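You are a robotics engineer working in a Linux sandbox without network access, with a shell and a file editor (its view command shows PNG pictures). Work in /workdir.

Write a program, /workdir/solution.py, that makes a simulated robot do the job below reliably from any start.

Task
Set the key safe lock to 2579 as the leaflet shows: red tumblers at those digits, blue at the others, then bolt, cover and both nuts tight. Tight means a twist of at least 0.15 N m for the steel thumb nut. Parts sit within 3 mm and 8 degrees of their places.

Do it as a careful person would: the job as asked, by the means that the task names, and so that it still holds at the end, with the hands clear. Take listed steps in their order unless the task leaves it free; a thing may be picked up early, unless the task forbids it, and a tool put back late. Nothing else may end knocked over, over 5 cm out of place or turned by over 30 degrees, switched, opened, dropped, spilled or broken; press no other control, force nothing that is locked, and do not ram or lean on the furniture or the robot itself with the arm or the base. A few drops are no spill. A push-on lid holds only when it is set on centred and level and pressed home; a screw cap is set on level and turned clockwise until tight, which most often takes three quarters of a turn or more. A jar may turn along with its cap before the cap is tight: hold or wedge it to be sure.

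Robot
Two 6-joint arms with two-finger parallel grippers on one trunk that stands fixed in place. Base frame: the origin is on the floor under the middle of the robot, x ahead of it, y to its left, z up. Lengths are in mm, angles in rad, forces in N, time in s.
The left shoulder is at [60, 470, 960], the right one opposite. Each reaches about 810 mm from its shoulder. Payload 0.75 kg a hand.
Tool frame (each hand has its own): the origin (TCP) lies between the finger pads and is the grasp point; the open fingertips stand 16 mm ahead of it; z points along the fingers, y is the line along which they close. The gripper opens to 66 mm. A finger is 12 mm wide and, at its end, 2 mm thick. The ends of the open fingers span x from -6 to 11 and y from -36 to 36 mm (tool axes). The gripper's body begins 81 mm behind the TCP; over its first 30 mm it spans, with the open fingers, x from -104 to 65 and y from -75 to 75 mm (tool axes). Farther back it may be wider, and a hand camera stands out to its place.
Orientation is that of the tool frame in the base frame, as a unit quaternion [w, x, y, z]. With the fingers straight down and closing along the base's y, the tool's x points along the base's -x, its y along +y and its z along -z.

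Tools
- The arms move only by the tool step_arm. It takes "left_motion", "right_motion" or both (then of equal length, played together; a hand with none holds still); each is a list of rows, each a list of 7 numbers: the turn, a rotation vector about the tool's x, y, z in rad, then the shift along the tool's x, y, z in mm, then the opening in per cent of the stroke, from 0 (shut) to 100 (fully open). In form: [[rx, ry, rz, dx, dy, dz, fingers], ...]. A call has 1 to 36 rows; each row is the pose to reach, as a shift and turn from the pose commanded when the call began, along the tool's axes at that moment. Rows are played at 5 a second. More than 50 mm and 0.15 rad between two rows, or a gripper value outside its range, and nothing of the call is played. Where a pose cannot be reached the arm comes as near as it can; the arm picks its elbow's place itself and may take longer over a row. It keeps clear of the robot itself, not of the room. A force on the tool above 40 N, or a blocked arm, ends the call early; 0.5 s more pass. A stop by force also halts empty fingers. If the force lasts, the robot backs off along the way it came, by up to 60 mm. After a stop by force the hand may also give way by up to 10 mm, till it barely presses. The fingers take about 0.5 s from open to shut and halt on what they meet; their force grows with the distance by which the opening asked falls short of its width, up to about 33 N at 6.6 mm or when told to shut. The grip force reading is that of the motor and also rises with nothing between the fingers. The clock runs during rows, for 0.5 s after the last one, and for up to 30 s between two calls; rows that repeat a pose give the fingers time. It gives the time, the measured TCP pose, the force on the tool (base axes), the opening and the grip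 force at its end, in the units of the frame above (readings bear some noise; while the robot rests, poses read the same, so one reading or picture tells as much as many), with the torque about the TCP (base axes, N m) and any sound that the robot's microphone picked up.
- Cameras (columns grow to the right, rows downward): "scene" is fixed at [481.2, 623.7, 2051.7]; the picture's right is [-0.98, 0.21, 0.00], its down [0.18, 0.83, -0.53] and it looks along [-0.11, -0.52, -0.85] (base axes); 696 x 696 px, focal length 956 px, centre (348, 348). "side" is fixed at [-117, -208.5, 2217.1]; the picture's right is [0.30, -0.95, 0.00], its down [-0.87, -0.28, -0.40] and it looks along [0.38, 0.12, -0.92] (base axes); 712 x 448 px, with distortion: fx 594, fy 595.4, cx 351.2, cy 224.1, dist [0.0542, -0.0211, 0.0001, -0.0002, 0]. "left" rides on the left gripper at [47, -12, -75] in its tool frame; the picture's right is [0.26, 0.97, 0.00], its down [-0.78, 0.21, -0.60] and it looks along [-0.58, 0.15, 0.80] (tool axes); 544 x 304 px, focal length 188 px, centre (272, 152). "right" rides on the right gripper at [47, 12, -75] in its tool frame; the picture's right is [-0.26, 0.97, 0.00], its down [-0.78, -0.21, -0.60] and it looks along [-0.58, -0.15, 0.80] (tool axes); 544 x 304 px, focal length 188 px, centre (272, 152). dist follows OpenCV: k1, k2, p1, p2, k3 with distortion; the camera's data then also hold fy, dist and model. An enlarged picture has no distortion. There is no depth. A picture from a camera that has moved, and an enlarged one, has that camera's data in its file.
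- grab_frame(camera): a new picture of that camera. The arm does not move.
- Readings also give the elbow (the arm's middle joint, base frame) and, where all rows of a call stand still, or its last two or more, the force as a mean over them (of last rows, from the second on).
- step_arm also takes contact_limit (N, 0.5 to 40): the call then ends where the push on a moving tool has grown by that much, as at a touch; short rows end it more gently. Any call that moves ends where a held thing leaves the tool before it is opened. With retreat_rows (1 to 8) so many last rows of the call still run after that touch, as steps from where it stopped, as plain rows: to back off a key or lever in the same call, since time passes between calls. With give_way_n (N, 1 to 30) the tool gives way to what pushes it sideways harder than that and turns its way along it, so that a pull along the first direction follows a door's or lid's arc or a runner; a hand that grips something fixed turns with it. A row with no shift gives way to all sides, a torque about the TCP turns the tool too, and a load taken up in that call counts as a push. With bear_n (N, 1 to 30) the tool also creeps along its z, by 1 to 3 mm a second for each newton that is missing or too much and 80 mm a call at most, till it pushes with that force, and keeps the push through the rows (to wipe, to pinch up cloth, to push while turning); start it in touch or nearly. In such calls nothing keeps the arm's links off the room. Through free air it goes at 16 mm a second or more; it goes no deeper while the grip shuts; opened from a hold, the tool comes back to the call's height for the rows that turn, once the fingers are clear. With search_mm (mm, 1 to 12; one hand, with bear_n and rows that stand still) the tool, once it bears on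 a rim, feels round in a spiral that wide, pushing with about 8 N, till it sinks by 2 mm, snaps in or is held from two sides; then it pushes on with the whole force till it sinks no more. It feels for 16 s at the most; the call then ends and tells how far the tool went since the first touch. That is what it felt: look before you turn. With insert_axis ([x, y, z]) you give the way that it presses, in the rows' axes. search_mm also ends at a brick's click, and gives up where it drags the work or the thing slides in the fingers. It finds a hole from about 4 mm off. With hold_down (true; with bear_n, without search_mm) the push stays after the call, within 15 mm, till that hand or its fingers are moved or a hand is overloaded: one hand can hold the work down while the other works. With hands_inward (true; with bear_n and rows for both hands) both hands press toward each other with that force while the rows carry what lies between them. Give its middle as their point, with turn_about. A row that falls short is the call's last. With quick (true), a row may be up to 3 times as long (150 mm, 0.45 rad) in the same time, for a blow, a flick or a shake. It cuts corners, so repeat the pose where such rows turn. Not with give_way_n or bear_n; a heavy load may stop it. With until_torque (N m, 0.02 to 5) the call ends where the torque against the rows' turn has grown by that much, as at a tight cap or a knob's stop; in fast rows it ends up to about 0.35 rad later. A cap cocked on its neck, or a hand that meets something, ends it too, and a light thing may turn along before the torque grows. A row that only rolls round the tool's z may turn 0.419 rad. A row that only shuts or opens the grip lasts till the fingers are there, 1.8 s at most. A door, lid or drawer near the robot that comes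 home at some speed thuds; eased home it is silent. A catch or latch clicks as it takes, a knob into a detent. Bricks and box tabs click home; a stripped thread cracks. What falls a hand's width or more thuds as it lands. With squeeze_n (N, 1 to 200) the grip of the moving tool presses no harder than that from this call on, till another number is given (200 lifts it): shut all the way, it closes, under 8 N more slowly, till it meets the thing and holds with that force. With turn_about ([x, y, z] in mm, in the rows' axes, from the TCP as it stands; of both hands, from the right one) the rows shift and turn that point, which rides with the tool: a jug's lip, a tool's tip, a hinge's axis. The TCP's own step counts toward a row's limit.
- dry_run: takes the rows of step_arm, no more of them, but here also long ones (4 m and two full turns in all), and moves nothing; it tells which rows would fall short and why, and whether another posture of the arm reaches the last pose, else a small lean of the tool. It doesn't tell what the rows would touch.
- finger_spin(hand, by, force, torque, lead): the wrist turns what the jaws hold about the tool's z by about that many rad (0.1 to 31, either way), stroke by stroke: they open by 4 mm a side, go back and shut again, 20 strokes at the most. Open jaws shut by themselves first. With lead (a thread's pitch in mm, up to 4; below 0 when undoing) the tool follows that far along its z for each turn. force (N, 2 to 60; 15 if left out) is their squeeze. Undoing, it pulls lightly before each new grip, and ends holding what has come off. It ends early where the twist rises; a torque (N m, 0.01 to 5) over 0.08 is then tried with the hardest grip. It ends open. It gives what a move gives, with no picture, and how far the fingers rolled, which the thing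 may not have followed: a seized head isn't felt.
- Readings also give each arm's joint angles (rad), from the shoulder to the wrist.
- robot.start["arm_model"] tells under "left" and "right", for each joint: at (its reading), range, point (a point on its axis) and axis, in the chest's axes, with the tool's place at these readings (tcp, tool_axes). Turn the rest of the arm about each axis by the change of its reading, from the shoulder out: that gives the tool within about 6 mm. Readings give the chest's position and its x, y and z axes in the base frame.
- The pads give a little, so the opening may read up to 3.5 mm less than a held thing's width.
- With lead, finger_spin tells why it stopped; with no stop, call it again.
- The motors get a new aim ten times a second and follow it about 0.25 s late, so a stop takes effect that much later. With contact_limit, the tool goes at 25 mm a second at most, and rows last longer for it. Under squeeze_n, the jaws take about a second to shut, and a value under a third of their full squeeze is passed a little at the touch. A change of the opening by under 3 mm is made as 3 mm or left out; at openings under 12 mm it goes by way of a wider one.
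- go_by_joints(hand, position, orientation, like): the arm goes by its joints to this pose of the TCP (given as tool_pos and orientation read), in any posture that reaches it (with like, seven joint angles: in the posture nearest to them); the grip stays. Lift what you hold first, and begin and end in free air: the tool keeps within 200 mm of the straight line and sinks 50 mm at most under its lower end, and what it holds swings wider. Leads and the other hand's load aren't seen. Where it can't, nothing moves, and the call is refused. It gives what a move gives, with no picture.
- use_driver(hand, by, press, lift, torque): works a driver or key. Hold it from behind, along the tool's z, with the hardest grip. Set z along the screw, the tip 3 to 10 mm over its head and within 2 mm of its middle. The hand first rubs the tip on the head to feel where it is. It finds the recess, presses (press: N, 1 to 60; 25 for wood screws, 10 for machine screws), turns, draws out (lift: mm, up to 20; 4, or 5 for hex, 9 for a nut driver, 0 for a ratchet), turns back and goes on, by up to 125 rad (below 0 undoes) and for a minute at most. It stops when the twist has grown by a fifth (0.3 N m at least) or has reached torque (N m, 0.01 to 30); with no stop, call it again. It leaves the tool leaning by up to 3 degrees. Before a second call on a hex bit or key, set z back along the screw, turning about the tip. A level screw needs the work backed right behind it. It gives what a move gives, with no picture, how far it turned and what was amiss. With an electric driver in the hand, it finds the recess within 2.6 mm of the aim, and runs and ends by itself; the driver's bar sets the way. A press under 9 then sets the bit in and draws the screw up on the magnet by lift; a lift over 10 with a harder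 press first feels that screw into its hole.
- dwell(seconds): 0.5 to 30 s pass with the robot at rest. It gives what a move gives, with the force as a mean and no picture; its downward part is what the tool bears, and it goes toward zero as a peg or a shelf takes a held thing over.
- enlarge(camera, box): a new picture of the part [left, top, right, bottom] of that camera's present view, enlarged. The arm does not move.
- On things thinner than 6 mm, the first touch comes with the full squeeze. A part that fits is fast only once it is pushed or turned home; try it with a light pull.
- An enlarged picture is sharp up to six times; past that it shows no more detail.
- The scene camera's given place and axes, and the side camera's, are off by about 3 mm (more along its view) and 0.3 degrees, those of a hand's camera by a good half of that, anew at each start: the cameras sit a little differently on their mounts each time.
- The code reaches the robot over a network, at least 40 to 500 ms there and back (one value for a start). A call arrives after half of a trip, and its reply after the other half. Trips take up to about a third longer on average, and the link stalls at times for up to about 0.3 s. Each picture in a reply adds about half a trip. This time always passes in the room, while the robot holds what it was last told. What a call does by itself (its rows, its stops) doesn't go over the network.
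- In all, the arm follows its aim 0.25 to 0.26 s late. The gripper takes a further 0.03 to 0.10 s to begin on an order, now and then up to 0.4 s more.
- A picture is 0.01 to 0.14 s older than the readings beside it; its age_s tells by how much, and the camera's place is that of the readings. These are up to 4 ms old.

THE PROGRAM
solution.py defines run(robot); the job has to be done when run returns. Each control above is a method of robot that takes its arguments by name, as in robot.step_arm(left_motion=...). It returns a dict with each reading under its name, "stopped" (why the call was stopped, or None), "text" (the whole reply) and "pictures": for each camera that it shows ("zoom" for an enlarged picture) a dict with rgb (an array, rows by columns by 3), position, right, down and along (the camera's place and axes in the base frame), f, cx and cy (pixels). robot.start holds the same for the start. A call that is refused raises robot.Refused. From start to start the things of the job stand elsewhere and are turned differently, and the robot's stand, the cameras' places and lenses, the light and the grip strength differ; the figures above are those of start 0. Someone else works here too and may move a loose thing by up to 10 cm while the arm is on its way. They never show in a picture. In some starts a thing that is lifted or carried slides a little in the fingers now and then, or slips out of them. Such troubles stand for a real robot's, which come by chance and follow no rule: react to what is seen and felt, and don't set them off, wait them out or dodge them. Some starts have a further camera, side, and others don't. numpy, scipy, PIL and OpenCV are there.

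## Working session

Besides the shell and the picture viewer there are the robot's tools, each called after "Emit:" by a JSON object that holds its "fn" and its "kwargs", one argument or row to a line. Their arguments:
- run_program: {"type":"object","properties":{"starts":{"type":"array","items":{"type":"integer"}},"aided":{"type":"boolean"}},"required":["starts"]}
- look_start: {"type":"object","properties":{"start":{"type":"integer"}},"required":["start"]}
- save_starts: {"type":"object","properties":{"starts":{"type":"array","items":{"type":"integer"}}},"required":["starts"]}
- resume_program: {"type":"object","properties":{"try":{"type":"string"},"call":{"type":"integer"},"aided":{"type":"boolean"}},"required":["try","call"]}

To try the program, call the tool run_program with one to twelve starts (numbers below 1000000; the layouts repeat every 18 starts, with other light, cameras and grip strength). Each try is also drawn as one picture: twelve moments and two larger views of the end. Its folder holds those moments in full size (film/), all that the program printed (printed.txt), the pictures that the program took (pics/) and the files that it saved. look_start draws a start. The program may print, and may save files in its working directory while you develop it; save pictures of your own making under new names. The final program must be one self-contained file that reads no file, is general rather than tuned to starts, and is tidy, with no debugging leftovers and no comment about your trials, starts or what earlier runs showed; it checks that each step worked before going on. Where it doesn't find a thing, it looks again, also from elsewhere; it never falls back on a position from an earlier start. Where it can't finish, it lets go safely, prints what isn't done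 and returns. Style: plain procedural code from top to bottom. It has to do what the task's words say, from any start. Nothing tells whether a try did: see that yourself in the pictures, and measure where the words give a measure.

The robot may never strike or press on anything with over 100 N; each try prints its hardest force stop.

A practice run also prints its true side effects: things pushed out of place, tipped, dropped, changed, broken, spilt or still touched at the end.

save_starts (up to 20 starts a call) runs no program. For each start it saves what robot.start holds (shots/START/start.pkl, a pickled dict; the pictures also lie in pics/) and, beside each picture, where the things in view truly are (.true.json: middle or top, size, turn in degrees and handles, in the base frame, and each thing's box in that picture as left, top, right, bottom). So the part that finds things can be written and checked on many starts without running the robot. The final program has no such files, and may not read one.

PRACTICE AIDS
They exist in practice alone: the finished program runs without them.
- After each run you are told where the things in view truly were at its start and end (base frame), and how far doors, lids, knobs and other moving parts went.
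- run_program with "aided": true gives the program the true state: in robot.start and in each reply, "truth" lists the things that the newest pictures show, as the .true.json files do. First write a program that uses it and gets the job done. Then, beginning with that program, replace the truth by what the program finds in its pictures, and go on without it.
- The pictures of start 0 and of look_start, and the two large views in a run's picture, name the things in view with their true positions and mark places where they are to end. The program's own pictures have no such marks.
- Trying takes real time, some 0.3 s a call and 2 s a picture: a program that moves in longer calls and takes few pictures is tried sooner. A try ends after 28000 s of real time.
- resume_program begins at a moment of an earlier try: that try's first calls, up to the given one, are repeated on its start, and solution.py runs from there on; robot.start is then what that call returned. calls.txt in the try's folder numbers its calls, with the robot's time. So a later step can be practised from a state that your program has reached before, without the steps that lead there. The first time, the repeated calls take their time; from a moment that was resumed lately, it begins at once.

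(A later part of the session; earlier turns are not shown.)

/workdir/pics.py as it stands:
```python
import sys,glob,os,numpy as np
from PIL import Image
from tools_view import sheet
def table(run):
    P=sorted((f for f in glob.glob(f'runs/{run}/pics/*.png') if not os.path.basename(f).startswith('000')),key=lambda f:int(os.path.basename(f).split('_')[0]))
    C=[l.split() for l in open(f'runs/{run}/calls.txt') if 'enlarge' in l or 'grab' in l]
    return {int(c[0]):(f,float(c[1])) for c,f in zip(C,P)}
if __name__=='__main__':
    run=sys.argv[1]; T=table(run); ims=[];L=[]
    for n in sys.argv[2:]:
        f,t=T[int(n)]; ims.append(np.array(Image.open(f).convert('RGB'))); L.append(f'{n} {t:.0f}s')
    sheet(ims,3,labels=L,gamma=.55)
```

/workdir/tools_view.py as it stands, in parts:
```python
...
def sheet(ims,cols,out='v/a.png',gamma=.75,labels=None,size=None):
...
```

Emit:
{"fn": "run_program", "kwargs": {
  "starts": [57,61,64,68,71,72,73,80,87,112,121,131]
}}

```text
start 57: the program ran to its end; ended at 2007 s after 1038 calls; force stops 0; side effects: none; picture: runs/049_start57/film.png
truly, at the start (base frame, mm): blue tumbler middle [347.0, 28.0, 919.0], turned 0.0 degrees; red tumbler middle [420.0, 141.0, 919.0], turned 171.0 degrees; blue tumbler middle [289.0, -31.0, 919.0], turned -149.0 degrees; blue tumbler middle [318.0, 223.0, 925.0], turned -85.0 degrees; red tumbler middle [274.0, 137.0, 919.0], turned -116.0 degrees; blue tumbler middle [424.0, 105.0, 919.0], turned 96.0 degrees; red tumbler middle [418.0, 69.0, 919.0], turned 177.0 degrees; blue tumbler middle [306.0, 16.0, 919.0], turned 92.0 degrees; red tumbler middle [320.0, 189.0, 925.0], turned -85.0 degrees; blue tumbler middle [371.0, 159.0, 925.0], turned -85.0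 degrees; brass latch bolt middle [298.0, -363.0, 919.0], turned 133.0 degrees; black lock cover middle [390.0, -307.0, 920.0], turned -86.0 degrees; steel thumb nut middle [283.0, -190.0, 912.0], turned -100.0 degrees; steel thumb nut middle [304.0, -312.0, 912.0], turned -2.0 degrees; tumbler block middle [347.0, 157.0, 912.0], turned -85.0 degrees; key safe door middle [373.0, -96.0, 934.0], turned -90.0 degrees
truly, at the end (base frame, mm): blue tumbler middle [390.0, -41.0, 933.0], turned 89.0 degrees; red tumbler middle [389.0, -129.0, 933.0], turned 89.0 degrees; blue tumbler middle [390.0, -85.0, 933.0], turned -90.0 degrees; blue tumbler middle [355.0, -129.0, 933.0], turned 89.0 degrees; red tumbler middle [356.0, -62.0, 933.0], turned -91.0 degrees; blue tumbler middle [357.0, -40.0, 933.0], turned 90.0 degrees; red tumbler middle [390.0, -63.0, 933.0], turned 89.0 degrees; blue tumbler middle [389.0, -107.0, 933.0], turned -91.0 degrees; red tumbler middle [356.0, -106.0, 933.0], turned 89.0 degrees; blue tumbler middle [356.0, -84.0, 933.0], turned -91.0 degrees; brass latch bolt middle [372.0, -175.0, 933.0], turned -91.0 degrees; black lock cover middle [373.0, -84.0, 948.0], turned -90.0 degrees; steel thumb nut middle [374.0, -21.0, 959.0], turned 178.0 degrees; steel thumb nut middle [372.0, -149.0, 959.0], turned -19.0 degrees; rubber grommet middle [300.0, -483.0, 910.0], turned -90.0 degrees; rubber grommet middle [300.0, -528.0, 910.0], turned -90.0 degrees
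truly, parts that move: guide book drawer slides from 0 (shut) to 275 (open) mm: 0 at the start, 0 to 0 on the way, 0 at the end
The lock is set to 2579 and both nuts are tight.

start 61: the program ran to its end; ended at 2149 s after 1132 calls; force stops 0; side effects: none; picture: runs/049_start61/film.png
truly, at the start (base frame, mm): blue tumbler middle [448.0, 61.0, 919.0], turned 70.0 degrees; red tumbler middle [528.0, 197.0, 919.0], turned 173.0 degrees; blue tumbler middle [283.0, -12.0, 919.0], turned 157.0 degrees; blue tumbler middle [324.0, 197.0, 919.0], turned -55.0 degrees; red tumbler middle [298.0, 161.0, 919.0], turned 74.0 degrees; blue tumbler middle [471.0, 176.0, 919.0], turned 135.0 degrees; red tumbler middle [387.0, 12.0, 925.0], turned -90.0 degrees; blue tumbler middle [294.0, 85.0, 919.0], turned 158.0 degrees; red tumbler middle [317.0, 257.0, 919.0], turned -130.0 degrees; blue tumbler middle [387.0, 80.0, 925.0], turned -90.0 degrees; brass latch bolt middle [324.0, -363.0, 919.0], turned -21.0 degrees; black lock cover middle [404.0, -391.0, 920.0], turned -97.0 degrees; steel thumb nut middle [289.0, -180.0, 912.0], turned -33.0 degrees; steel thumb nut middle [291.0, -277.0, 912.0], turned -44.0 degrees; key safe door middle [373.0, -146.0, 934.0], turned -90.0 degrees; tumbler block middle [363.0, 80.0, 912.0], turned -90.0 degrees
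truly, at the end (base frame, mm): blue tumbler middle [390.0, -134.0, 933.0], turned 89.0 degrees; red tumbler middle [357.0, -111.0, 933.0], turned -91.0 degrees; blue tumbler middle [391.0, -90.0, 933.0], turned 89.0 degrees; blue tumbler middle [355.0, -178.0, 933.0], turned -91.0 degrees; red tumbler middle [389.0, -178.0, 933.0], turned -91.0 degrees; blue tumbler middle [356.0, -134.0, 933.0], turned 89.0 degrees; red tumbler middle [390.0, -112.0, 933.0], turned 89.0 degrees; blue tumbler middle [357.0, -89.0, 933.0], turned 89.0 degrees; red tumbler middle [356.0, -156.0, 933.0], turned 89.0 degrees; blue tumbler middle [390.0, -156.0, 933.0], turned -91.0 degrees; brass latch bolt middle [372.0, -224.0, 933.0], turned 89.0 degrees; black lock cover middle [374.0, -133.0, 948.0], turned -91.0 degrees; steel thumb nut middle [375.0, -70.0, 959.0], turned -14.0 degrees; steel thumb nut middle [372.0, -198.0, 959.0], turned 31.0 degrees; rubber grommet middle [300.0, -533.0, 910.0], turned -90.0 degrees; red push cap middle [353.0, -533.0, 911.0], turned -90.0 degrees
truly, parts that move: guide book drawer slides from 0 (shut) to 275 (open) mm: 0 at the start, 0 to 0 on the way, 0 at the end
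The lock is set to 2579 and both nuts are tight.

start 64: the program ran to its end; ended at 2180 s after 1081 calls; force stops 0; side effects: none; picture: runs/049_start64/film.png
truly, at the start (base frame, mm): blue tumbler middle [387.0, -4.0, 925.0], turned -90.0 degrees; red tumbler middle [493.0, 58.0, 919.0], turned 155.0 degrees; blue tumbler middle [279.0, -60.0, 919.0], turned 109.0 degrees; blue tumbler middle [316.0, 143.0, 919.0], turned 155.0 degrees; red tumbler middle [277.0, -15.0, 919.0], turned -5.0 degrees; blue tumbler middle [442.0, 72.0, 919.0], turned -96.0 degrees; red tumbler middle [387.0, -71.0, 919.0], turned 127.0 degrees; blue tumbler middle [299.0, -32.0, 909.0], turned 20.0 degrees; red tumbler middle [276.0, 49.0, 919.0], turned 180.0 degrees; blue tumbler middle [420.0, -50.0, 919.0], turned -147.0 degrees; brass latch bolt middle [309.0, -491.0, 919.0], turned 53.0 degrees; black lock cover middle [403.0, -410.0, 920.0], turned -90.0 degrees; steel thumb nut middle [287.0, -359.0, 912.0], turned -73.0 degrees; steel thumb nut middle [324.0, -448.0, 912.0], turned 91.0 degrees; key safe door middle [373.0, -196.0, 934.0], turned -90.0 degrees; key safe leaflet middle [544.0, -184.0, 1038.0], turned -90.0 degrees
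truly, at the end (base frame, mm): blue tumbler middle [390.0, -206.0, 933.0], turned 89.0 degrees; red tumbler middle [357.0, -206.0, 933.0], turned 90.0 degrees; blue tumbler middle [391.0, -184.0, 933.0], turned 89.0 degrees; blue tumbler middle [357.0, -184.0, 933.0], turned 90.0 degrees; red tumbler middle [390.0, -228.0, 933.0], turned -90.0 degrees; blue tumbler middle [357.0, -140.0, 933.0], turned 89.0 degrees; red tumbler middle [391.0, -163.0, 933.0], turned -90.0 degrees; blue tumbler middle [356.0, -228.0, 933.0], turned 89.0 degrees; red tumbler middle [357.0, -162.0, 933.0], turned 90.0 degrees; blue tumbler middle [391.0, -141.0, 933.0], turned -90.0 degrees; brass latch bolt middle [373.0, -274.0, 933.0], turned 90.0 degrees; black lock cover middle [374.0, -184.0, 948.0], turned 89.0 degrees; steel thumb nut middle [374.0, -120.0, 959.0], turned 159.0 degrees; steel thumb nut middle [373.0, -248.0, 959.0], turned -11.0 degrees; rubber grommet middle [300.0, -583.0, 910.0], turned -90.0 degrees; red push cap middle [353.0, -583.0, 911.0], turned -90.0 degrees
truly, parts that move: guide book drawer slides from 0 (shut) to 275 (open) mm: 0 at the start, 0 to 0 on the way, 0 at the end
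The lock is set to 2579 and both nuts are tight.

start 68: the program ran to its end; ended at 2054 s after 1005 calls; force stops 0; side effects: none; picture: runs/049_start68/film.png
truly, at the start (base frame, mm): blue tumbler middle [437.0, 46.0, 925.0], turned -90.0 degrees; red tumbler middle [514.0, 181.0, 919.0], turned -48.0 degrees; blue tumbler middle [319.0, -67.0, 919.0], turned -163.0 degrees; blue tumbler middle [327.0, 39.0, 919.0], turned -166.0 degrees; red tumbler middle [332.0, 75.0, 919.0], turned -10.0 degrees; blue tumbler middle [382.0, 208.0, 919.0], turned -64.0 degrees; red tumbler middle [331.0, -127.0, 919.0], turned 14.0 degrees; blue tumbler middle [389.0, 46.0, 925.0], turned -90.0 degrees; red tumbler middle [335.0, 129.0, 919.0], turned -92.0 degrees; blue tumbler middle [481.0, 15.0, 919.0], turned 25.0 degrees; brass latch bolt middle [387.0, -287.0, 919.0], turned 144.0 degrees; black lock cover middle [455.0, -369.0, 920.0], turned -88.0 degrees; steel thumb nut middle [341.0, -189.0, 912.0], turned 75.0 degrees; steel thumb nut middle [389.0, -336.0, 912.0], turned -154.0 degrees; key safe door middle [423.0, -146.0, 934.0], turned -90.0 degrees; tumbler block middle [413.0, 80.0, 912.0], turned -90.0 degrees
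truly, at the end (base frame, mm): blue tumbler middle [440.0, -157.0, 933.0], turned -90.0 degrees; red tumbler middle [407.0, -157.0, 933.0], turned 90.0 degrees; blue tumbler middle [441.0, -135.0, 933.0], turned -90.0 degrees; blue tumbler middle [407.0, -135.0, 933.0], turned 90.0 degrees; red tumbler middle [441.0, -179.0, 933.0], turned 90.0 degrees; blue tumbler middle [406.0, -179.0, 933.0], turned 90.0 degrees; red tumbler middle [441.0, -113.0, 933.0], turned 90.0 degrees; blue tumbler middle [407.0, -91.0, 933.0], turned -90.0 degrees; red tumbler middle [407.0, -113.0, 933.0], turned -90.0 degrees; blue tumbler middle [441.0, -91.0, 933.0], turned 90.0 degrees; brass latch bolt middle [424.0, -225.0, 933.0], turned -90.0 degrees; black lock cover middle [424.0, -135.0, 948.0], turned 90.0 degrees; steel thumb nut middle [424.0, -71.0, 959.0], turned 17.0 degrees; steel thumb nut middle [424.0, -199.0, 959.0], turned -42.0 degrees; rubber grommet middle [350.0, -533.0, 910.0], turned -90.0 degrees; rubber grommet middle [350.0, -578.0, 910.0], turned -90.0 degrees
truly, parts that move: guide book drawer slides from 0 (shut) to 275 (open) mm: 0 at the start, 0 to 0 on the way, 0 at the end
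The lock is set to 2579 and both nuts are tight.

start 71: the program ran to its end; ended at 2740 s after 1308 calls; force stops 2, the hardest at 40 N; side effects: none; picture: runs/049_start71/film.png
truly, at the start (base frame, mm): blue tumbler middle [487.0, 46.0, 925.0], turned -90.0 degrees; red tumbler middle [548.0, 139.0, 919.0], turned -149.0 degrees; blue tumbler middle [389.0, -50.0, 919.0], turned -163.0 degrees; blue tumbler middle [387.0, 150.0, 919.0], turned -154.0 degrees; red tumbler middle [380.0, 36.0, 919.0], turned 62.0 degrees; blue tumbler middle [543.0, 102.0, 919.0], turned -128.0 degrees; red tumbler middle [487.0, 12.0, 925.0], turned -90.0 degrees; blue tumbler middle [370.0, 70.0, 919.0], turned 44.0 degrees; red tumbler middle [412.0, 88.0, 919.0], turned -178.0 degrees; blue tumbler middle [487.0, 80.0, 925.0], turned -90.0 degrees; brass latch bolt middle [456.0, -457.0, 919.0], turned 25.0 degrees; black lock cover middle [508.0, -342.0, 920.0], turned -89.0 degrees; steel thumb nut middle [369.0, -286.0, 912.0], turned 71.0 degrees; steel thumb nut middle [384.0, -358.0, 912.0], turned 11.0 degrees; key safe door middle [473.0, -146.0, 934.0], turned -90.0 degrees; tumbler block middle [463.0, 80.0, 912.0], turned -90.0 degrees
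truly, at the end (base frame, mm): blue tumbler middle [489.0, -134.0, 933.0], turned 91.0 degrees; red tumbler middle [455.0, -157.0, 933.0], turned 91.0 degrees; blue tumbler middle [488.0, -90.0, 933.0], turned -89.0 degrees; blue tumbler middle [455.0, -178.0, 933.0], turned -89.0 degrees; red tumbler middle [490.0, -178.0, 933.0], turned -89.0 degrees; blue tumbler middle [455.0, -135.0, 933.0], turned -89.0 degrees; red tumbler middle [489.0, -112.0, 933.0], turned -89.0 degrees; blue tumbler middle [454.0, -91.0, 933.0], turned 91.0 degrees; red tumbler middle [455.0, -112.0, 933.0], turned -89.0 degrees; blue tumbler middle [489.0, -156.0, 933.0], turned -89.0 degrees; brass latch bolt middle [473.0, -224.0, 933.0], turned 91.0 degrees; black lock cover middle [473.0, -134.0, 948.0], turned 91.0 degrees; steel thumb nut middle [471.0, -70.0, 959.0], turned -128.0 degrees; steel thumb nut middle [473.0, -198.0, 959.0], turned 39.0 degrees; rubber grommet middle [400.0, -533.0, 910.0], turned -90.0 degrees; rubber grommet middle [400.0, -578.0, 910.0], turned -90.0 degrees
truly, parts that move: guide book drawer slides from 0 (shut) to 275 (open) mm: 0 at the start, 0 to 0 on the way, 0 at the end
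The lock is set to 2579 and both nuts are tight.

start 72: the program ran to its end; ended at 2259 s after 1066 calls; force stops 0; side effects: none; picture: runs/049_start72/film.png
truly, at the start (base frame, mm): blue tumbler middle [346.0, -40.0, 919.0], turned 130.0 degrees; red tumbler middle [588.0, 189.0, 919.0], turned 96.0 degrees; blue tumbler middle [347.0, -10.0, 919.0], turned 3.0 degrees; blue tumbler middle [395.0, 191.0, 919.0], turned -167.0 degrees; red tumbler middle [329.0, 135.0, 919.0], turned -61.0 degrees; blue tumbler middle [489.0, 54.0, 919.0], turned 137.0 degrees; red tumbler middle [437.0, 12.0, 925.0], turned -90.0 degrees; blue tumbler middle [389.0, 46.0, 925.0], turned -90.0 degrees; red tumbler middle [331.0, 24.0, 919.0], turned -128.0 degrees; blue tumbler middle [493.0, 111.0, 919.0], turned 87.0 degrees; brass latch bolt middle [352.0, -342.0, 919.0], turned 6.0 degrees; black lock cover middle [499.0, -355.0, 920.0], turned -173.0 degrees; steel thumb nut middle [356.0, -272.0, 912.0], turned 11.0 degrees; steel thumb nut middle [354.0, -418.0, 912.0], turned -100.0 degrees; tumbler block middle [413.0, 80.0, 912.0], turned -90.0 degrees; key safe door middle [423.0, -146.0, 934.0], turned -90.0 degrees
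truly, at the end (base frame, mm): blue tumbler middle [440.0, -91.0, 933.0], turned 89.0 degrees; red tumbler middle [405.0, -156.0, 933.0], turned -91.0 degrees; blue tumbler middle [439.0, -135.0, 933.0], turned -92.0 degrees; blue tumbler middle [404.0, -178.0, 933.0], turned -91.0 degrees; red tumbler middle [405.0, -112.0, 933.0], turned 88.0 degrees; blue tumbler middle [406.0, -90.0, 933.0], turned 89.0 degrees; red tumbler middle [439.0, -113.0, 933.0], turned -91.0 degrees; blue tumbler middle [438.0, -157.0, 933.0], turned -91.0 degrees; red tumbler middle [438.0, -179.0, 933.0], turned -91.0 degrees; blue tumbler middle [405.0, -134.0, 933.0], turned 89.0 degrees; brass latch bolt middle [420.0, -224.0, 933.0], turned 89.0 degrees; black lock cover middle [422.0, -134.0, 948.0], turned -91.0 degrees; steel thumb nut middle [423.0, -70.0, 959.0], turned -16.0 degrees; steel thumb nut middle [420.0, -198.0, 959.0], turned -119.0 degrees; rubber grommet middle [350.0, -533.0, 910.0], turned -90.0 degrees; rubber grommet middle [350.0, -578.0, 910.0], turned -90.0 degrees
truly, parts that move: guide book drawer slides from 0 (shut) to 275 (open) mm: 0 at the start, 0 to 0 on the way, 0 at the end
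The lock is set to 2579 and both nuts are tight.

start 73: the program ran to its end; ended at 1930 s after 982 calls; force stops 0; side effects: none; picture: runs/049_start73/film.png
truly, at the start (base frame, mm): blue tumbler middle [439.0, -53.0, 919.0], turned -64.0 degrees; red tumbler middle [460.0, 100.0, 919.0], turned 131.0 degrees; blue tumbler middle [359.0, -68.0, 919.0], turned 0.0 degrees; blue tumbler middle [316.0, 157.0, 919.0], turned -126.0 degrees; red tumbler middle [339.0, 30.0, 925.0], turned -90.0 degrees; blue tumbler middle [549.0, 87.0, 919.0], turned -103.0 degrees; red tumbler middle [387.0, -38.0, 925.0], turned -90.0 degrees; blue tumbler middle [288.0, 3.0, 919.0], turned -153.0 degrees; red tumbler middle [287.0, 131.0, 919.0], turned 142.0 degrees; blue tumbler middle [438.0, 20.0, 919.0], turned -111.0 degrees; brass latch bolt middle [297.0, -489.0, 919.0], turned -67.0 degrees; black lock cover middle [369.0, -445.0, 920.0], turned -85.0 degrees; steel thumb nut middle [292.0, -228.0, 912.0], turned 114.0 degrees; steel thumb nut middle [274.0, -407.0, 912.0], turned -175.0 degrees; key safe door middle [373.0, -196.0, 934.0], turned -90.0 degrees; tumbler block middle [363.0, 30.0, 912.0], turned -90.0 degrees
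truly, at the end (base frame, mm): blue tumbler middle [389.0, -185.0, 933.0], turned 89.0 degrees; red tumbler middle [355.0, -162.0, 933.0], turned -91.0 degrees; blue tumbler middle [390.0, -140.0, 933.0], turned 89.0 degrees; blue tumbler middle [355.0, -228.0, 933.0], turned -91.0 degrees; red tumbler middle [389.0, -228.0, 933.0], turned 89.0 degrees; blue tumbler middle [355.0, -184.0, 933.0], turned -91.0 degrees; red tumbler middle [389.0, -163.0, 933.0], turned 89.0 degrees; blue tumbler middle [356.0, -140.0, 933.0], turned -91.0 degrees; red tumbler middle [355.0, -206.0, 933.0], turned -91.0 degrees; blue tumbler middle [389.0, -207.0, 933.0], turned -91.0 degrees; brass latch bolt middle [371.0, -274.0, 933.0], turned 89.0 degrees; black lock cover middle [373.0, -184.0, 948.0], turned -91.0 degrees; steel thumb nut middle [373.0, -120.0, 959.0], turned 24.0 degrees; steel thumb nut middle [372.0, -248.0, 959.0], turned -149.0 degrees; rubber grommet middle [300.0, -583.0, 910.0], turned -90.0 degrees; red push cap middle [353.0, -583.0, 911.0], turned -90.0 degrees
truly, parts that move: guide book drawer slides from 0 (shut) to 275 (open) mm: 0 at the start, 0 to 0 on the way, 0 at the end
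The lock is set to 2579 and both nuts are tight.

start 80: the program ran to its end; ended at 2356 s after 1354 calls; force stops 2, the hardest at 40 N; side effects: none; picture: runs/049_start80/film.png
truly, at the start (base frame, mm): blue tumbler middle [449.0, 290.0, 919.0], turned 141.0 degrees; red tumbler middle [506.0, 352.0, 919.0], turned -53.0 degrees; blue tumbler middle [282.0, 207.0, 919.0], turned -21.0 degrees; blue tumbler middle [279.0, 302.0, 919.0], turned -92.0 degrees; red tumbler middle [295.0, 247.0, 911.0], turned 99.0 degrees; blue tumbler middle [425.0, 251.0, 919.0], turned -54.0 degrees; red tumbler middle [387.0, 162.0, 925.0], turned -90.0 degrees; blue tumbler middle [339.0, 196.0, 925.0], turned -90.0 degrees; red tumbler middle [293.0, 389.0, 919.0], turned 31.0 degrees; blue tumbler middle [387.0, 230.0, 925.0], turned -90.0 degrees; brass latch bolt middle [308.0, -327.0, 919.0], turned 158.0 degrees; black lock cover middle [398.0, -235.0, 920.0], turned -108.0 degrees; steel thumb nut middle [314.0, -153.0, 912.0], turned -133.0 degrees; steel thumb nut middle [280.0, -206.0, 912.0], turned -65.0 degrees; tumbler block middle [363.0, 230.0, 912.0], turned -90.0 degrees; rubber grommet middle [300.0, -473.0, 910.0], turned -90.0 degrees
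truly, at the end (base frame, mm): blue tumbler middle [356.0, -29.0, 933.0], turned -89.0 degrees; red tumbler middle [390.0, -28.0, 933.0], turned -89.0 degrees; blue tumbler middle [390.0, -6.0, 933.0], turned 91.0 degrees; blue tumbler middle [355.0, 16.0, 933.0], turned -89.0 degrees; red tumbler middle [355.0, -7.0, 933.0], turned 91.0 degrees; blue tumbler middle [354.0, 60.0, 933.0], turned -89.0 degrees; red tumbler middle [388.0, 39.0, 933.0], turned -89.0 degrees; blue tumbler middle [387.0, 61.0, 933.0], turned -89.0 degrees; red tumbler middle [354.0, 38.0, 933.0], turned -89.0 degrees; blue tumbler middle [389.0, 17.0, 933.0], turned 92.0 degrees; brass latch bolt middle [374.0, -74.0, 933.0], turned -89.0 degrees; black lock cover middle [372.0, 16.0, 948.0], turned 91.0 degrees; steel thumb nut middle [370.0, 80.0, 959.0], turned -128.0 degrees; steel thumb nut middle [373.0, -48.0, 959.0], turned 11.0 degrees; rubber grommet middle [300.0, -473.0, 910.0], turned -90.0 degrees; rubber grommet middle [300.0, -428.0, 910.0], turned -90.0 degrees
truly, parts that move: guide book drawer slides from 0 (shut) to 275 (open) mm: 0 at the start, 0 to 0 on the way, 0 at the end
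The lock is set to 2579 and both nuts are tight.

start 87: the program ran to its end; ended at 2222 s after 1011 calls; force stops 0; side effects: none; picture: runs/049_start87/film.png
truly, at the start (base frame, mm): blue tumbler middle [491.0, -154.0, 919.0], turned 56.0 degrees; red tumbler middle [557.0, 48.0, 919.0], turned 38.0 degrees; blue tumbler middle [336.0, -88.0, 919.0], turned -61.0 degrees; blue tumbler middle [372.0, 83.0, 919.0], turned 105.0 degrees; red tumbler middle [345.0, -20.0, 919.0], turned 28.0 degrees; blue tumbler middle [523.0, 4.0, 919.0], turned 35.0 degrees; red tumbler middle [338.0, -135.0, 919.0], turned -84.0 degrees; blue tumbler middle [335.0, -49.0, 919.0], turned -148.0 degrees; red tumbler middle [338.0, 19.0, 919.0], turned 79.0 degrees; blue tumbler middle [437.0, -70.0, 925.0], turned -90.0 degrees; brass latch bolt middle [348.0, -561.0, 919.0], turned 21.0 degrees; black lock cover middle [473.0, -545.0, 920.0], turned -85.0 degrees; steel thumb nut middle [348.0, -375.0, 912.0], turned 131.0 degrees; steel thumb nut middle [351.0, -446.0, 912.0], turned -47.0 degrees; key safe door middle [423.0, -296.0, 934.0], turned -90.0 degrees; tumbler block middle [413.0, -70.0, 912.0], turned -90.0 degrees
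truly, at the end (base frame, mm): blue tumbler middle [440.0, -241.0, 933.0], turned 90.0 degrees; red tumbler middle [406.0, -307.0, 933.0], turned 90.0 degrees; blue tumbler middle [441.0, -307.0, 933.0], turned 90.0 degrees; blue tumbler middle [406.0, -329.0, 933.0], turned -90.0 degrees; red tumbler middle [440.0, -329.0, 933.0], turned 90.0 degrees; blue tumbler middle [406.0, -285.0, 933.0], turned 90.0 degrees; red tumbler middle [440.0, -263.0, 933.0], turned -90.0 degrees; blue tumbler middle [407.0, -241.0, 933.0], turned 90.0 degrees; red tumbler middle [406.0, -263.0, 933.0], turned -90.0 degrees; blue tumbler middle [440.0, -285.0, 933.0], turned 90.0 degrees; brass latch bolt middle [424.0, -375.0, 933.0], turned 90.0 degrees; black lock cover middle [423.0, -284.0, 948.0], turned -90.0 degrees; steel thumb nut middle [424.0, -221.0, 959.0], turned 95.0 degrees; steel thumb nut middle [424.0, -349.0, 959.0], turned -88.0 degrees; rubber grommet middle [350.0, -683.0, 910.0], turned -90.0 degrees; key safe door middle [424.0, -296.0, 934.0], turned -90.0 degrees
truly, parts that move: guide book drawer slides from 0 (shut) to 275 (open) mm: 0 at the start, 0 to 0 on the way, 0 at the end
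The lock is set to 2579 and both nuts are tight.

start 112: the program ran to its end; ended at 2136 s after 1150 calls; force stops 0; side effects: none; picture: runs/049_start112/film.png
truly, at the start (base frame, mm): blue tumbler middle [486.0, 122.0, 919.0], turned -111.0 degrees; red tumbler middle [467.0, 254.0, 911.0], turned 24.0 degrees; blue tumbler middle [329.0, 39.0, 919.0], turned 3.0 degrees; blue tumbler middle [336.0, 237.0, 919.0], turned -57.0 degrees; red tumbler middle [485.0, 74.0, 919.0], turned 12.0 degrees; blue tumbler middle [544.0, 275.0, 919.0], turned -38.0 degrees; red tumbler middle [344.0, 135.0, 919.0], turned -90.0 degrees; blue tumbler middle [381.0, 90.0, 919.0], turned 85.0 degrees; red tumbler middle [365.0, 243.0, 919.0], turned -4.0 degrees; blue tumbler middle [472.0, 151.0, 919.0], turned 141.0 degrees; brass latch bolt middle [331.0, -203.0, 919.0], turned -25.0 degrees; black lock cover middle [459.0, -289.0, 920.0], turned -91.0 degrees; steel thumb nut middle [395.0, -178.0, 912.0], turned 19.0 degrees; steel thumb nut middle [366.0, -306.0, 912.0], turned 118.0 degrees; tumbler block middle [413.0, 180.0, 912.0], turned -90.0 degrees; key safe door middle [423.0, -46.0, 934.0], turned -90.0 degrees
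truly, at the end (base frame, mm): blue tumbler middle [439.0, -57.0, 933.0], turned -90.0 degrees; red tumbler middle [405.0, -58.0, 933.0], turned -90.0 degrees; blue tumbler middle [439.0, -36.0, 933.0], turned 90.0 degrees; blue tumbler middle [405.0, -35.0, 933.0], turned -90.0 degrees; red tumbler middle [439.0, -13.0, 933.0], turned -90.0 degrees; blue tumbler middle [405.0, -79.0, 933.0], turned 90.0 degrees; red tumbler middle [439.0, -79.0, 933.0], turned 90.0 degrees; blue tumbler middle [439.0, 8.0, 933.0], turned 90.0 degrees; red tumbler middle [406.0, -13.0, 933.0], turned -90.0 degrees; blue tumbler middle [405.0, 9.0, 933.0], turned 90.0 degrees; brass latch bolt middle [422.0, -126.0, 933.0], turned 90.0 degrees; black lock cover middle [422.0, -36.0, 948.0], turned 90.0 degrees; steel thumb nut middle [422.0, 29.0, 959.0], turned 164.0 degrees; steel thumb nut middle [422.0, -99.0, 959.0], turned 148.0 degrees; rubber grommet middle [350.0, -478.0, 910.0], turned -90.0 degrees; rubber grommet middle [350.0, -523.0, 910.0], turned -90.0 degrees
truly, parts that move: guide book drawer slides from 0 (shut) to 275 (open) mm: 0 at the start, 0 to 0 on the way, 0 at the end
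The lock is set to 2579 and both nuts are tight.

start 121: the program ran to its end; ended at 3576 s after 2061 calls; force stops 0; side effects: none; picture: runs/049_start121/film.png
truly, at the start (base frame, mm): blue tumbler middle [487.0, 96.0, 925.0], turned -90.0 degrees; red tumbler middle [487.0, 198.0, 925.0], turned -90.0 degrees; blue tumbler middle [381.0, 61.0, 919.0], turned -132.0 degrees; blue tumbler middle [364.0, 219.0, 919.0], turned -150.0 degrees; red tumbler middle [388.0, 24.0, 919.0], turned 175.0 degrees; blue tumbler middle [516.0, 23.0, 919.0], turned -80.0 degrees; red tumbler middle [546.0, 83.0, 919.0], turned 39.0 degrees; blue tumbler middle [467.0, 24.0, 919.0], turned -82.0 degrees; red tumbler middle [389.0, 111.0, 919.0], turned 180.0 degrees; blue tumbler middle [518.0, 165.0, 919.0], turned -93.0 degrees; brass latch bolt middle [397.0, -442.0, 919.0], turned 2.0 degrees; black lock cover middle [478.0, -301.0, 920.0], turned 82.0 degrees; steel thumb nut middle [386.0, -194.0, 912.0], turned -8.0 degrees; steel thumb nut middle [401.0, -364.0, 912.0], turned -43.0 degrees; key safe door middle [473.0, -96.0, 934.0], turned -90.0 degrees; tumbler block middle [463.0, 130.0, 912.0], turned -90.0 degrees
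truly, at the end (base frame, mm): blue tumbler middle [443.0, -32.0, 933.0], turned -87.0 degrees; red tumbler middle [446.0, -97.0, 933.0], turned -87.0 degrees; blue tumbler middle [480.0, -96.0, 933.0], turned -87.0 degrees; blue tumbler middle [447.0, -119.0, 933.0], turned -87.0 degrees; red tumbler middle [478.0, -52.0, 933.0], turned 93.0 degrees; blue tumbler middle [479.0, -73.0, 933.0], turned -87.0 degrees; red tumbler middle [481.0, -117.0, 933.0], turned 93.0 degrees; blue tumbler middle [477.0, -30.0, 933.0], turned -87.0 degrees; red tumbler middle [444.0, -53.0, 933.0], turned 93.0 degrees; blue tumbler middle [445.0, -75.0, 933.0], turned -87.0 degrees; brass latch bolt middle [467.0, -164.0, 933.0], turned 93.0 degrees; black lock cover middle [462.0, -75.0, 948.0], turned 93.0 degrees; steel thumb nut middle [459.0, -10.0, 959.0], turned 90.0 degrees; steel thumb nut middle [465.0, -138.0, 959.0], turned -121.0 degrees; rubber grommet middle [400.0, -483.0, 910.0], turned -90.0 degrees; rubber grommet middle [400.0, -528.0, 910.0], turned -90.0 degrees
truly, parts that move: guide book drawer slides from 0 (shut) to 275 (open) mm: 0 at the start, 0 to 0 on the way, 0 at the end
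The lock is set to 2579 and both nuts are tight.

start 131: the program ran to its end; ended at 2396 s after 1267 calls; force stops 0; side effects: none; picture: runs/049_start131/film.png
truly, at the start (base frame, mm): blue tumbler middle [533.0, 123.0, 919.0], turned 53.0 degrees; red tumbler middle [535.0, 279.0, 919.0], turned 75.0 degrees; blue tumbler middle [374.0, 90.0, 919.0], turned -25.0 degrees; blue tumbler middle [380.0, 316.0, 919.0], turned -94.0 degrees; red tumbler middle [378.0, 280.0, 919.0], turned -89.0 degrees; blue tumbler middle [539.0, 200.0, 919.0], turned 154.0 degrees; red tumbler middle [487.0, 162.0, 925.0], turned -90.0 degrees; blue tumbler middle [377.0, 127.0, 919.0], turned 166.0 degrees; red tumbler middle [385.0, 188.0, 919.0], turned 7.0 degrees; blue tumbler middle [533.0, 170.0, 919.0], turned 135.0 degrees; brass latch bolt middle [437.0, -304.0, 919.0], turned 38.0 degrees; black lock cover middle [513.0, -252.0, 920.0], turned 99.0 degrees; steel thumb nut middle [436.0, -249.0, 912.0], turned 146.0 degrees; steel thumb nut middle [448.0, -142.0, 912.0], turned 80.0 degrees; tumbler block middle [463.0, 230.0, 912.0], turned -90.0 degrees; key safe door middle [473.0, 4.0, 934.0], turned -90.0 degrees
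truly, at the end (base frame, mm): blue tumbler middle [491.0, 15.0, 933.0], turned -91.0 degrees; red tumbler middle [457.0, -6.0, 933.0], turned 89.0 degrees; blue tumbler middle [491.0, -7.0, 933.0], turned -91.0 degrees; blue tumbler middle [457.0, 16.0, 933.0], turned 89.0 degrees; red tumbler middle [491.0, 37.0, 933.0], turned -91.0 degrees; blue tumbler middle [458.0, 59.0, 933.0], turned -91.0 degrees; red tumbler middle [490.0, -29.0, 933.0], turned -91.0 degrees; blue tumbler middle [492.0, 58.0, 933.0], turned 89.0 degrees; brass latch bolt middle [473.0, -75.0, 933.0], turned -91.0 degrees; black lock cover middle [474.0, 15.0, 948.0], turned 89.0 degrees; steel thumb nut middle [476.0, 79.0, 959.0], turned -31.0 degrees; steel thumb nut middle [473.0, -49.0, 959.0], turned 90.0 degrees; rubber grommet middle [400.0, -473.0, 910.0], turned -90.0 degrees; rubber grommet middle [400.0, -518.0, 910.0], turned -90.0 degrees; rubber grommet middle [400.0, -428.0, 910.0], turned -90.0 degrees; rubber grommet middle [400.0, -383.0, 910.0], turned -90.0 degrees
truly, parts that move: guide book drawer slides from 0 (shut) to 275 (open) mm: 0 at the start, 0 to 0 on the way, 0 at the end
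The lock is set to 2579 and both nuts are tight.
```

```bash
cd /workdir; for r in runs/049_*; do cmp -s solution.py $r/solution.py && echo -n "same "; cat $r/printed.txt; done; grep -nE "open\(|pickle|truth|import " solution.py; grep -n "print(" solution.py
python - <<'E'
import numpy as np
R={57:dict(red=[(389,-129),(356,-62),(390,-63),(356,-106)],blue=[(390,-41),(390,-85),(355,-129),(357,-40),(389,-107),(356,-84)],rest=[(372,-175),(373,-84),(374,-21),(372,-149)],door=(373,-96)),
61:dict(red=[(357,-111),(389,-178),(390,-112),(356,-156)],blue=[(390,-134),(391,-90),(355,-178),(356,-134),(357,-89),(390,-156)],rest=[(372,-224),(374,-133),(375,-70),(372,-198)],door=(373,-146)),
64:dict(red=[(357,-206),(390,-228),(391,-163),(357,-162)],blue=[(390,-206),(391,-184),(357,-184),(357,-140),(356,-228),(391,-141)],rest=[(373,-274),(374,-184),(374,-120),(373,-248)],door=(373,-196)),
68:dict(red=[(407,-157),(441,-179),(441,-113),(407,-113)],blue=[(440,-157),(441,-135),(407,-135),(406,-179),(407,-91),(441,-91)],rest=[(424,-225),(424,-135),(424,-71),(424,-199)],door=(423,-146)),
71:dict(red=[(455,-157),(490,-178),(489,-112),(455,-112)],blue=[(489,-134),(488,-90),(455,-178),(455,-135),(454,-91),(489,-156)],rest=[(473,-224),(473,-134),(471,-70),(473,-198)],door=(473,-146)),
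72:dict(red=[(405,-156),(405,-112),(439,-113),(438,-179)],blue=[(440,-91),(439,-135),(404,-178),(406,-90),(438,-157),(405,-134)],rest=[(420,-224),(422,-134),(423,-70),(420,-198)],door=(423,-146)),
73:dict(red=[(355,-162),(389,-228),(389,-163),(355,-206)],blue=[(389,-185),(390,-140),(355,-228),(355,-184),(356,-140),(389,-207)],rest=[(371,-274),(373,-184),(373,-120),(372,-248)],door=(373,-196)),
80:dict(red=[(390,-28),(355,-7),(388,39),(354,38)],blue=[(356,-29),(390,-6),(355,16),(354,60),(387,61),(389,17)],rest=[(374,-74),(372,16),(370,80),(373,-48)],door=(373,4)),
87:dict(red=[(406,-307),(440,-329),(440,-263),(406,-263)],blue=[(440,-241),(441,-307),(406,-329),(406,-285),(407,-241),(440,-285)],rest=[(424,-375),(423,-284),(424,-221),(424,-349)],door=(423,-296)),
112:dict(red=[(405,-58),(439,-13),(439,-79),(406,-13)],blue=[(439,-57),(439,-36),(405,-35),(405,-79),(439,8),(405,9)],rest=[(422,-126),(422,-36),(422,29),(422,-99)],door=(423,-46)),
121:dict(red=[(446,-97),(478,-52),(481,-117),(444,-53)],blue=[(443,-32),(480,-96),(447,-119),(479,-73),(477,-30),(445,-75)],rest=[(467,-164),(462,-75),(459,-10),(465,-138)],door=(473,-96)),
131:dict(red=[(457,-6),(491,37),(490,-29),(457,38)],blue=[(491,15),(491,-7),(457,16),(458,59),(492,58),(457,-28)],rest=[(473,-75),(474,15),(476,79),(473,-49)],door=(473,4))}
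R[131]['red']=[(457,-6),(491,37),(490,-29)]; R[131]['blue']=[(491,15),(491,-7),(457,16),(458,59),(492,58)]   # only those that the report lists
S={d:np.array([17 if i<5 else -17,55-22*(i%5)]) for i,d in enumerate("1234567890")}
ref=np.array([(0,-79),(0,11),(0,75),(0,-53)],float)
for s,r in R.items():
    p=np.array(r['rest'],float); v=p[2]-p[0]; a=np.arctan2(v[1],v[0])-np.pi/2
    M=np.array([[np.cos(a),-np.sin(a)],[np.sin(a),np.cos(a)]]); c=(p-ref@M.T).mean(0)
    err=np.linalg.norm((p-c)@M-ref,axis=1).max(); out={}
    for k in('red','blue'):
        q=(np.array(r[k])-c)@M; ds=[min(S,key=lambda d:np.linalg.norm(S[d]-x)) for x in q]
        err=max(err,*[np.linalg.norm(S[d]-x) for d,x in zip(ds,q)]); out[k]=''.join(sorted(ds))
    print(s,out,'worst %.1f mm, door moved %.0f mm %.0f deg'%(err,np.linalg.norm(c-r['door']),np.degrees(a)))
E
```

```text
same The lock is set to 2579 and both nuts are tight.
same The lock is set to 2579 and both nuts are tight.
same The lock is set to 2579 and both nuts are tight.
same The lock is set to 2579 and both nuts are tight.
same The lock is set to 2579 and both nuts are tight.
same The lock is set to 2579 and both nuts are tight.
same The lock is set to 2579 and both nuts are tight.
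same The lock is set to 2579 and both nuts are tight.
same The lock is set to 2579 and both nuts are tight.
same The lock is set to 2579 and both nuts are tight.
same The lock is set to 2579 and both nuts are tight.
same The lock is set to 2579 and both nuts are tight.
5:from functools import lru_cache
6:from itertools import product
7:from types import SimpleNamespace
9:import cv2
10:import numpy as np
11:from scipy.optimize import least_squares
12:from scipy.sparse import csr_matrix
13:from scipy.sparse.csgraph import dijkstra
14:from scipy.spatial.transform import Rotation
1830:    print("Not done: " + ", ".join(undone) if undone else "The lock is set to " + CODE + " and both nuts are tight.")
57 {'red': '2579', 'blue': '013468'} worst 0.8 mm, door moved 0 mm -1 deg
61 {'red': '2579', 'blue': '013468'} worst 1.1 mm, door moved 1 mm -1 deg
64 {'red': '2579', 'blue': '013468'} worst 0.9 mm, door moved 1 mm -0 deg
68 {'red': '2579', 'blue': '013468'} worst 1.0 mm, door moved 1 mm 0 deg
71 {'red': '2579', 'blue': '013468'} worst 1.0 mm, door moved 1 mm 1 deg
72 {'red': '2579', 'blue': '013468'} worst 0.8 mm, door moved 2 mm -1 deg
73 {'red': '2579', 'blue': '013468'} worst 1.1 mm, door moved 1 mm -1 deg
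80 {'red': '2579', 'blue': '013468'} worst 0.9 mm, door moved 1 mm 1 deg
87 {'red': '2579', 'blue': '013468'} worst 1.1 mm, door moved 1 mm 0 deg
112 {'red': '2579', 'blue': '013468'} worst 1.1 mm, door moved 1 mm 0 deg
121 {'red': '2579', 'blue': '013468'} worst 0.8 mm, door moved 15 mm 3 deg
131 {'red': '259', 'blue': '13468'} worst 0.9 mm, door moved 1 mm -1 deg
```

View /workdir/runs/049_start131/film.png

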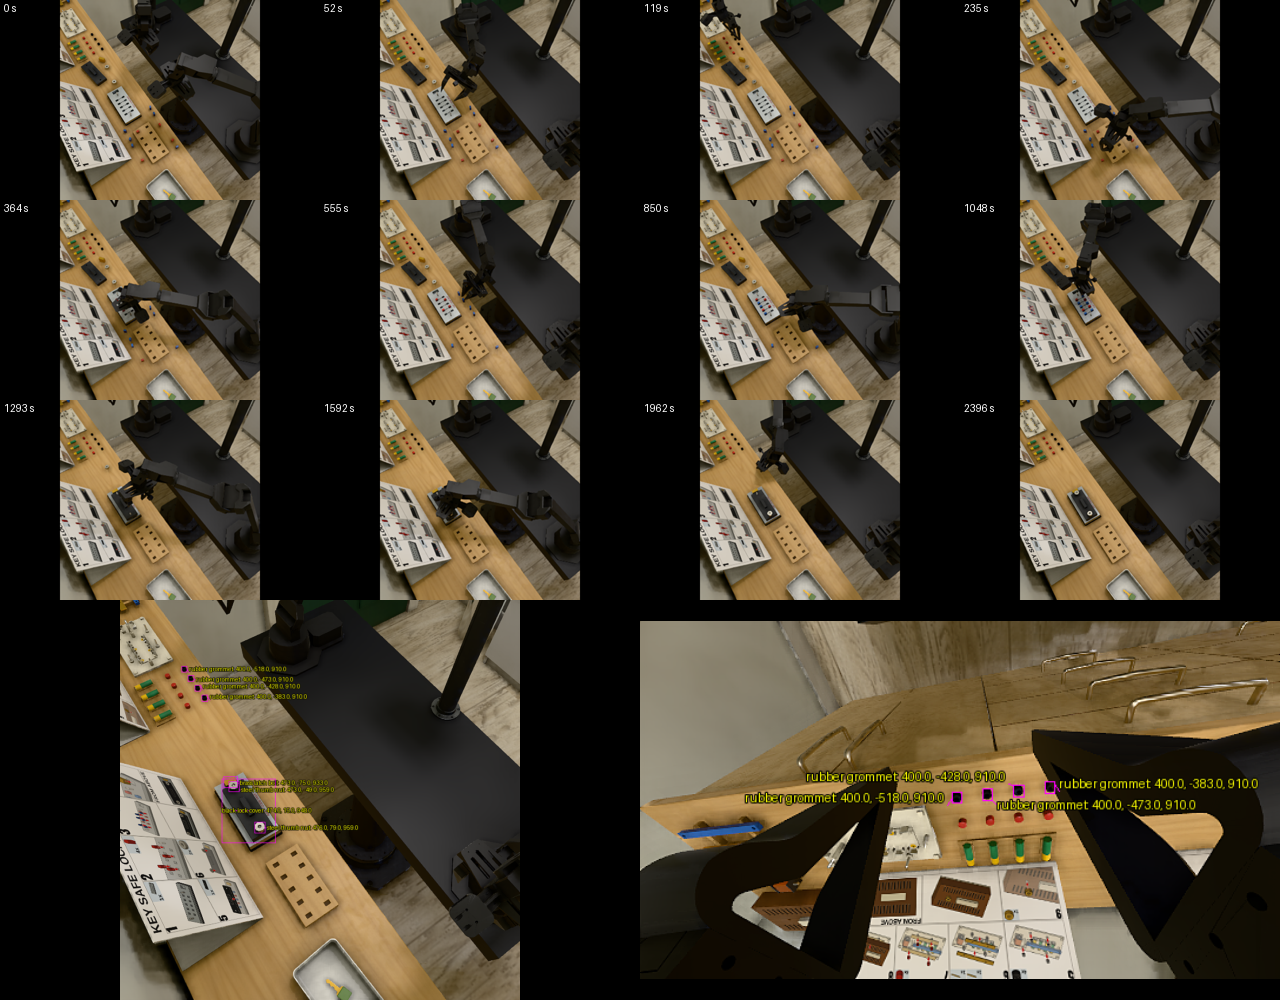

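View /workdir/runs/049_start121/film.png

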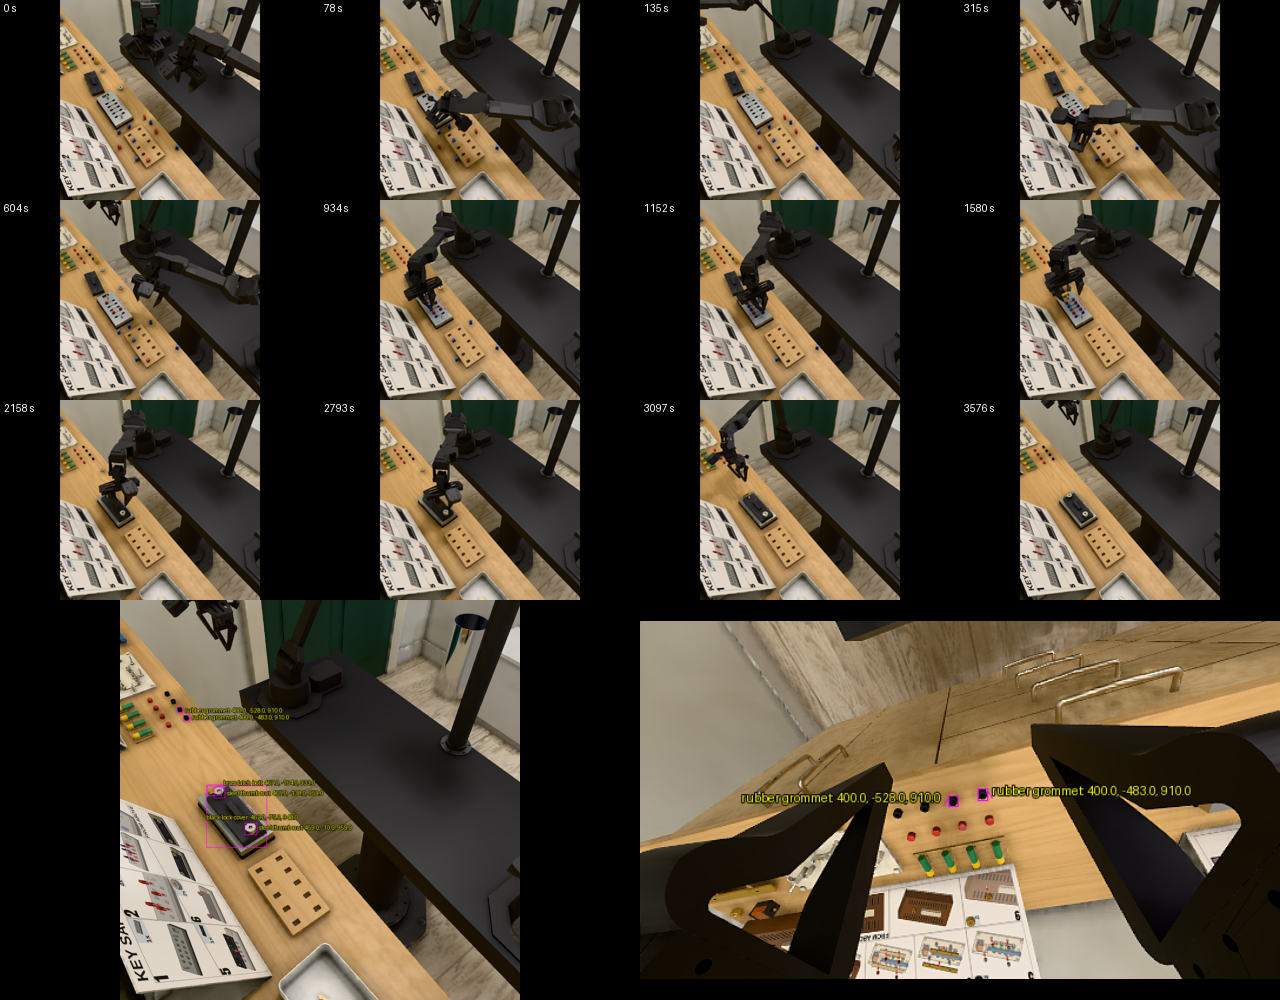

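```bash
cd /workdir && python - <<'E'
from pics import table
T=table('049_start131')
print([(n,round(t)) for n,(f,t) in T.items() if 1020<t<1260])
from PIL import Image
import numpy as np
from tools_view import sheet
sel=[(n,f,t) for n,(f,t) in T.items() if 1060<t<1200]
sel=sel[::max(1,len(sel)//12)][:12]
sheet([np.array(Image.open(f).convert('RGB')) for n,f,t in sel],3,labels=['%d %.0fs'%(n,t) for n,f,t in sel],gamma=.7)
E
```

```text
[(549, 1027), (550, 1028), (558, 1048), (559, 1049), (569, 1061), (570, 1061), (573, 1066), (584, 1086), (585, 1086), (589, 1095), (590, 1095), (598, 1106), (599, 1107), (602, 1112), (604, 1116), (606, 1123), (609, 1128), (625, 1150), (630, 1163), (644, 1179), (645, 1180), (648, 1191), (665, 1223), (679, 1254)]
```

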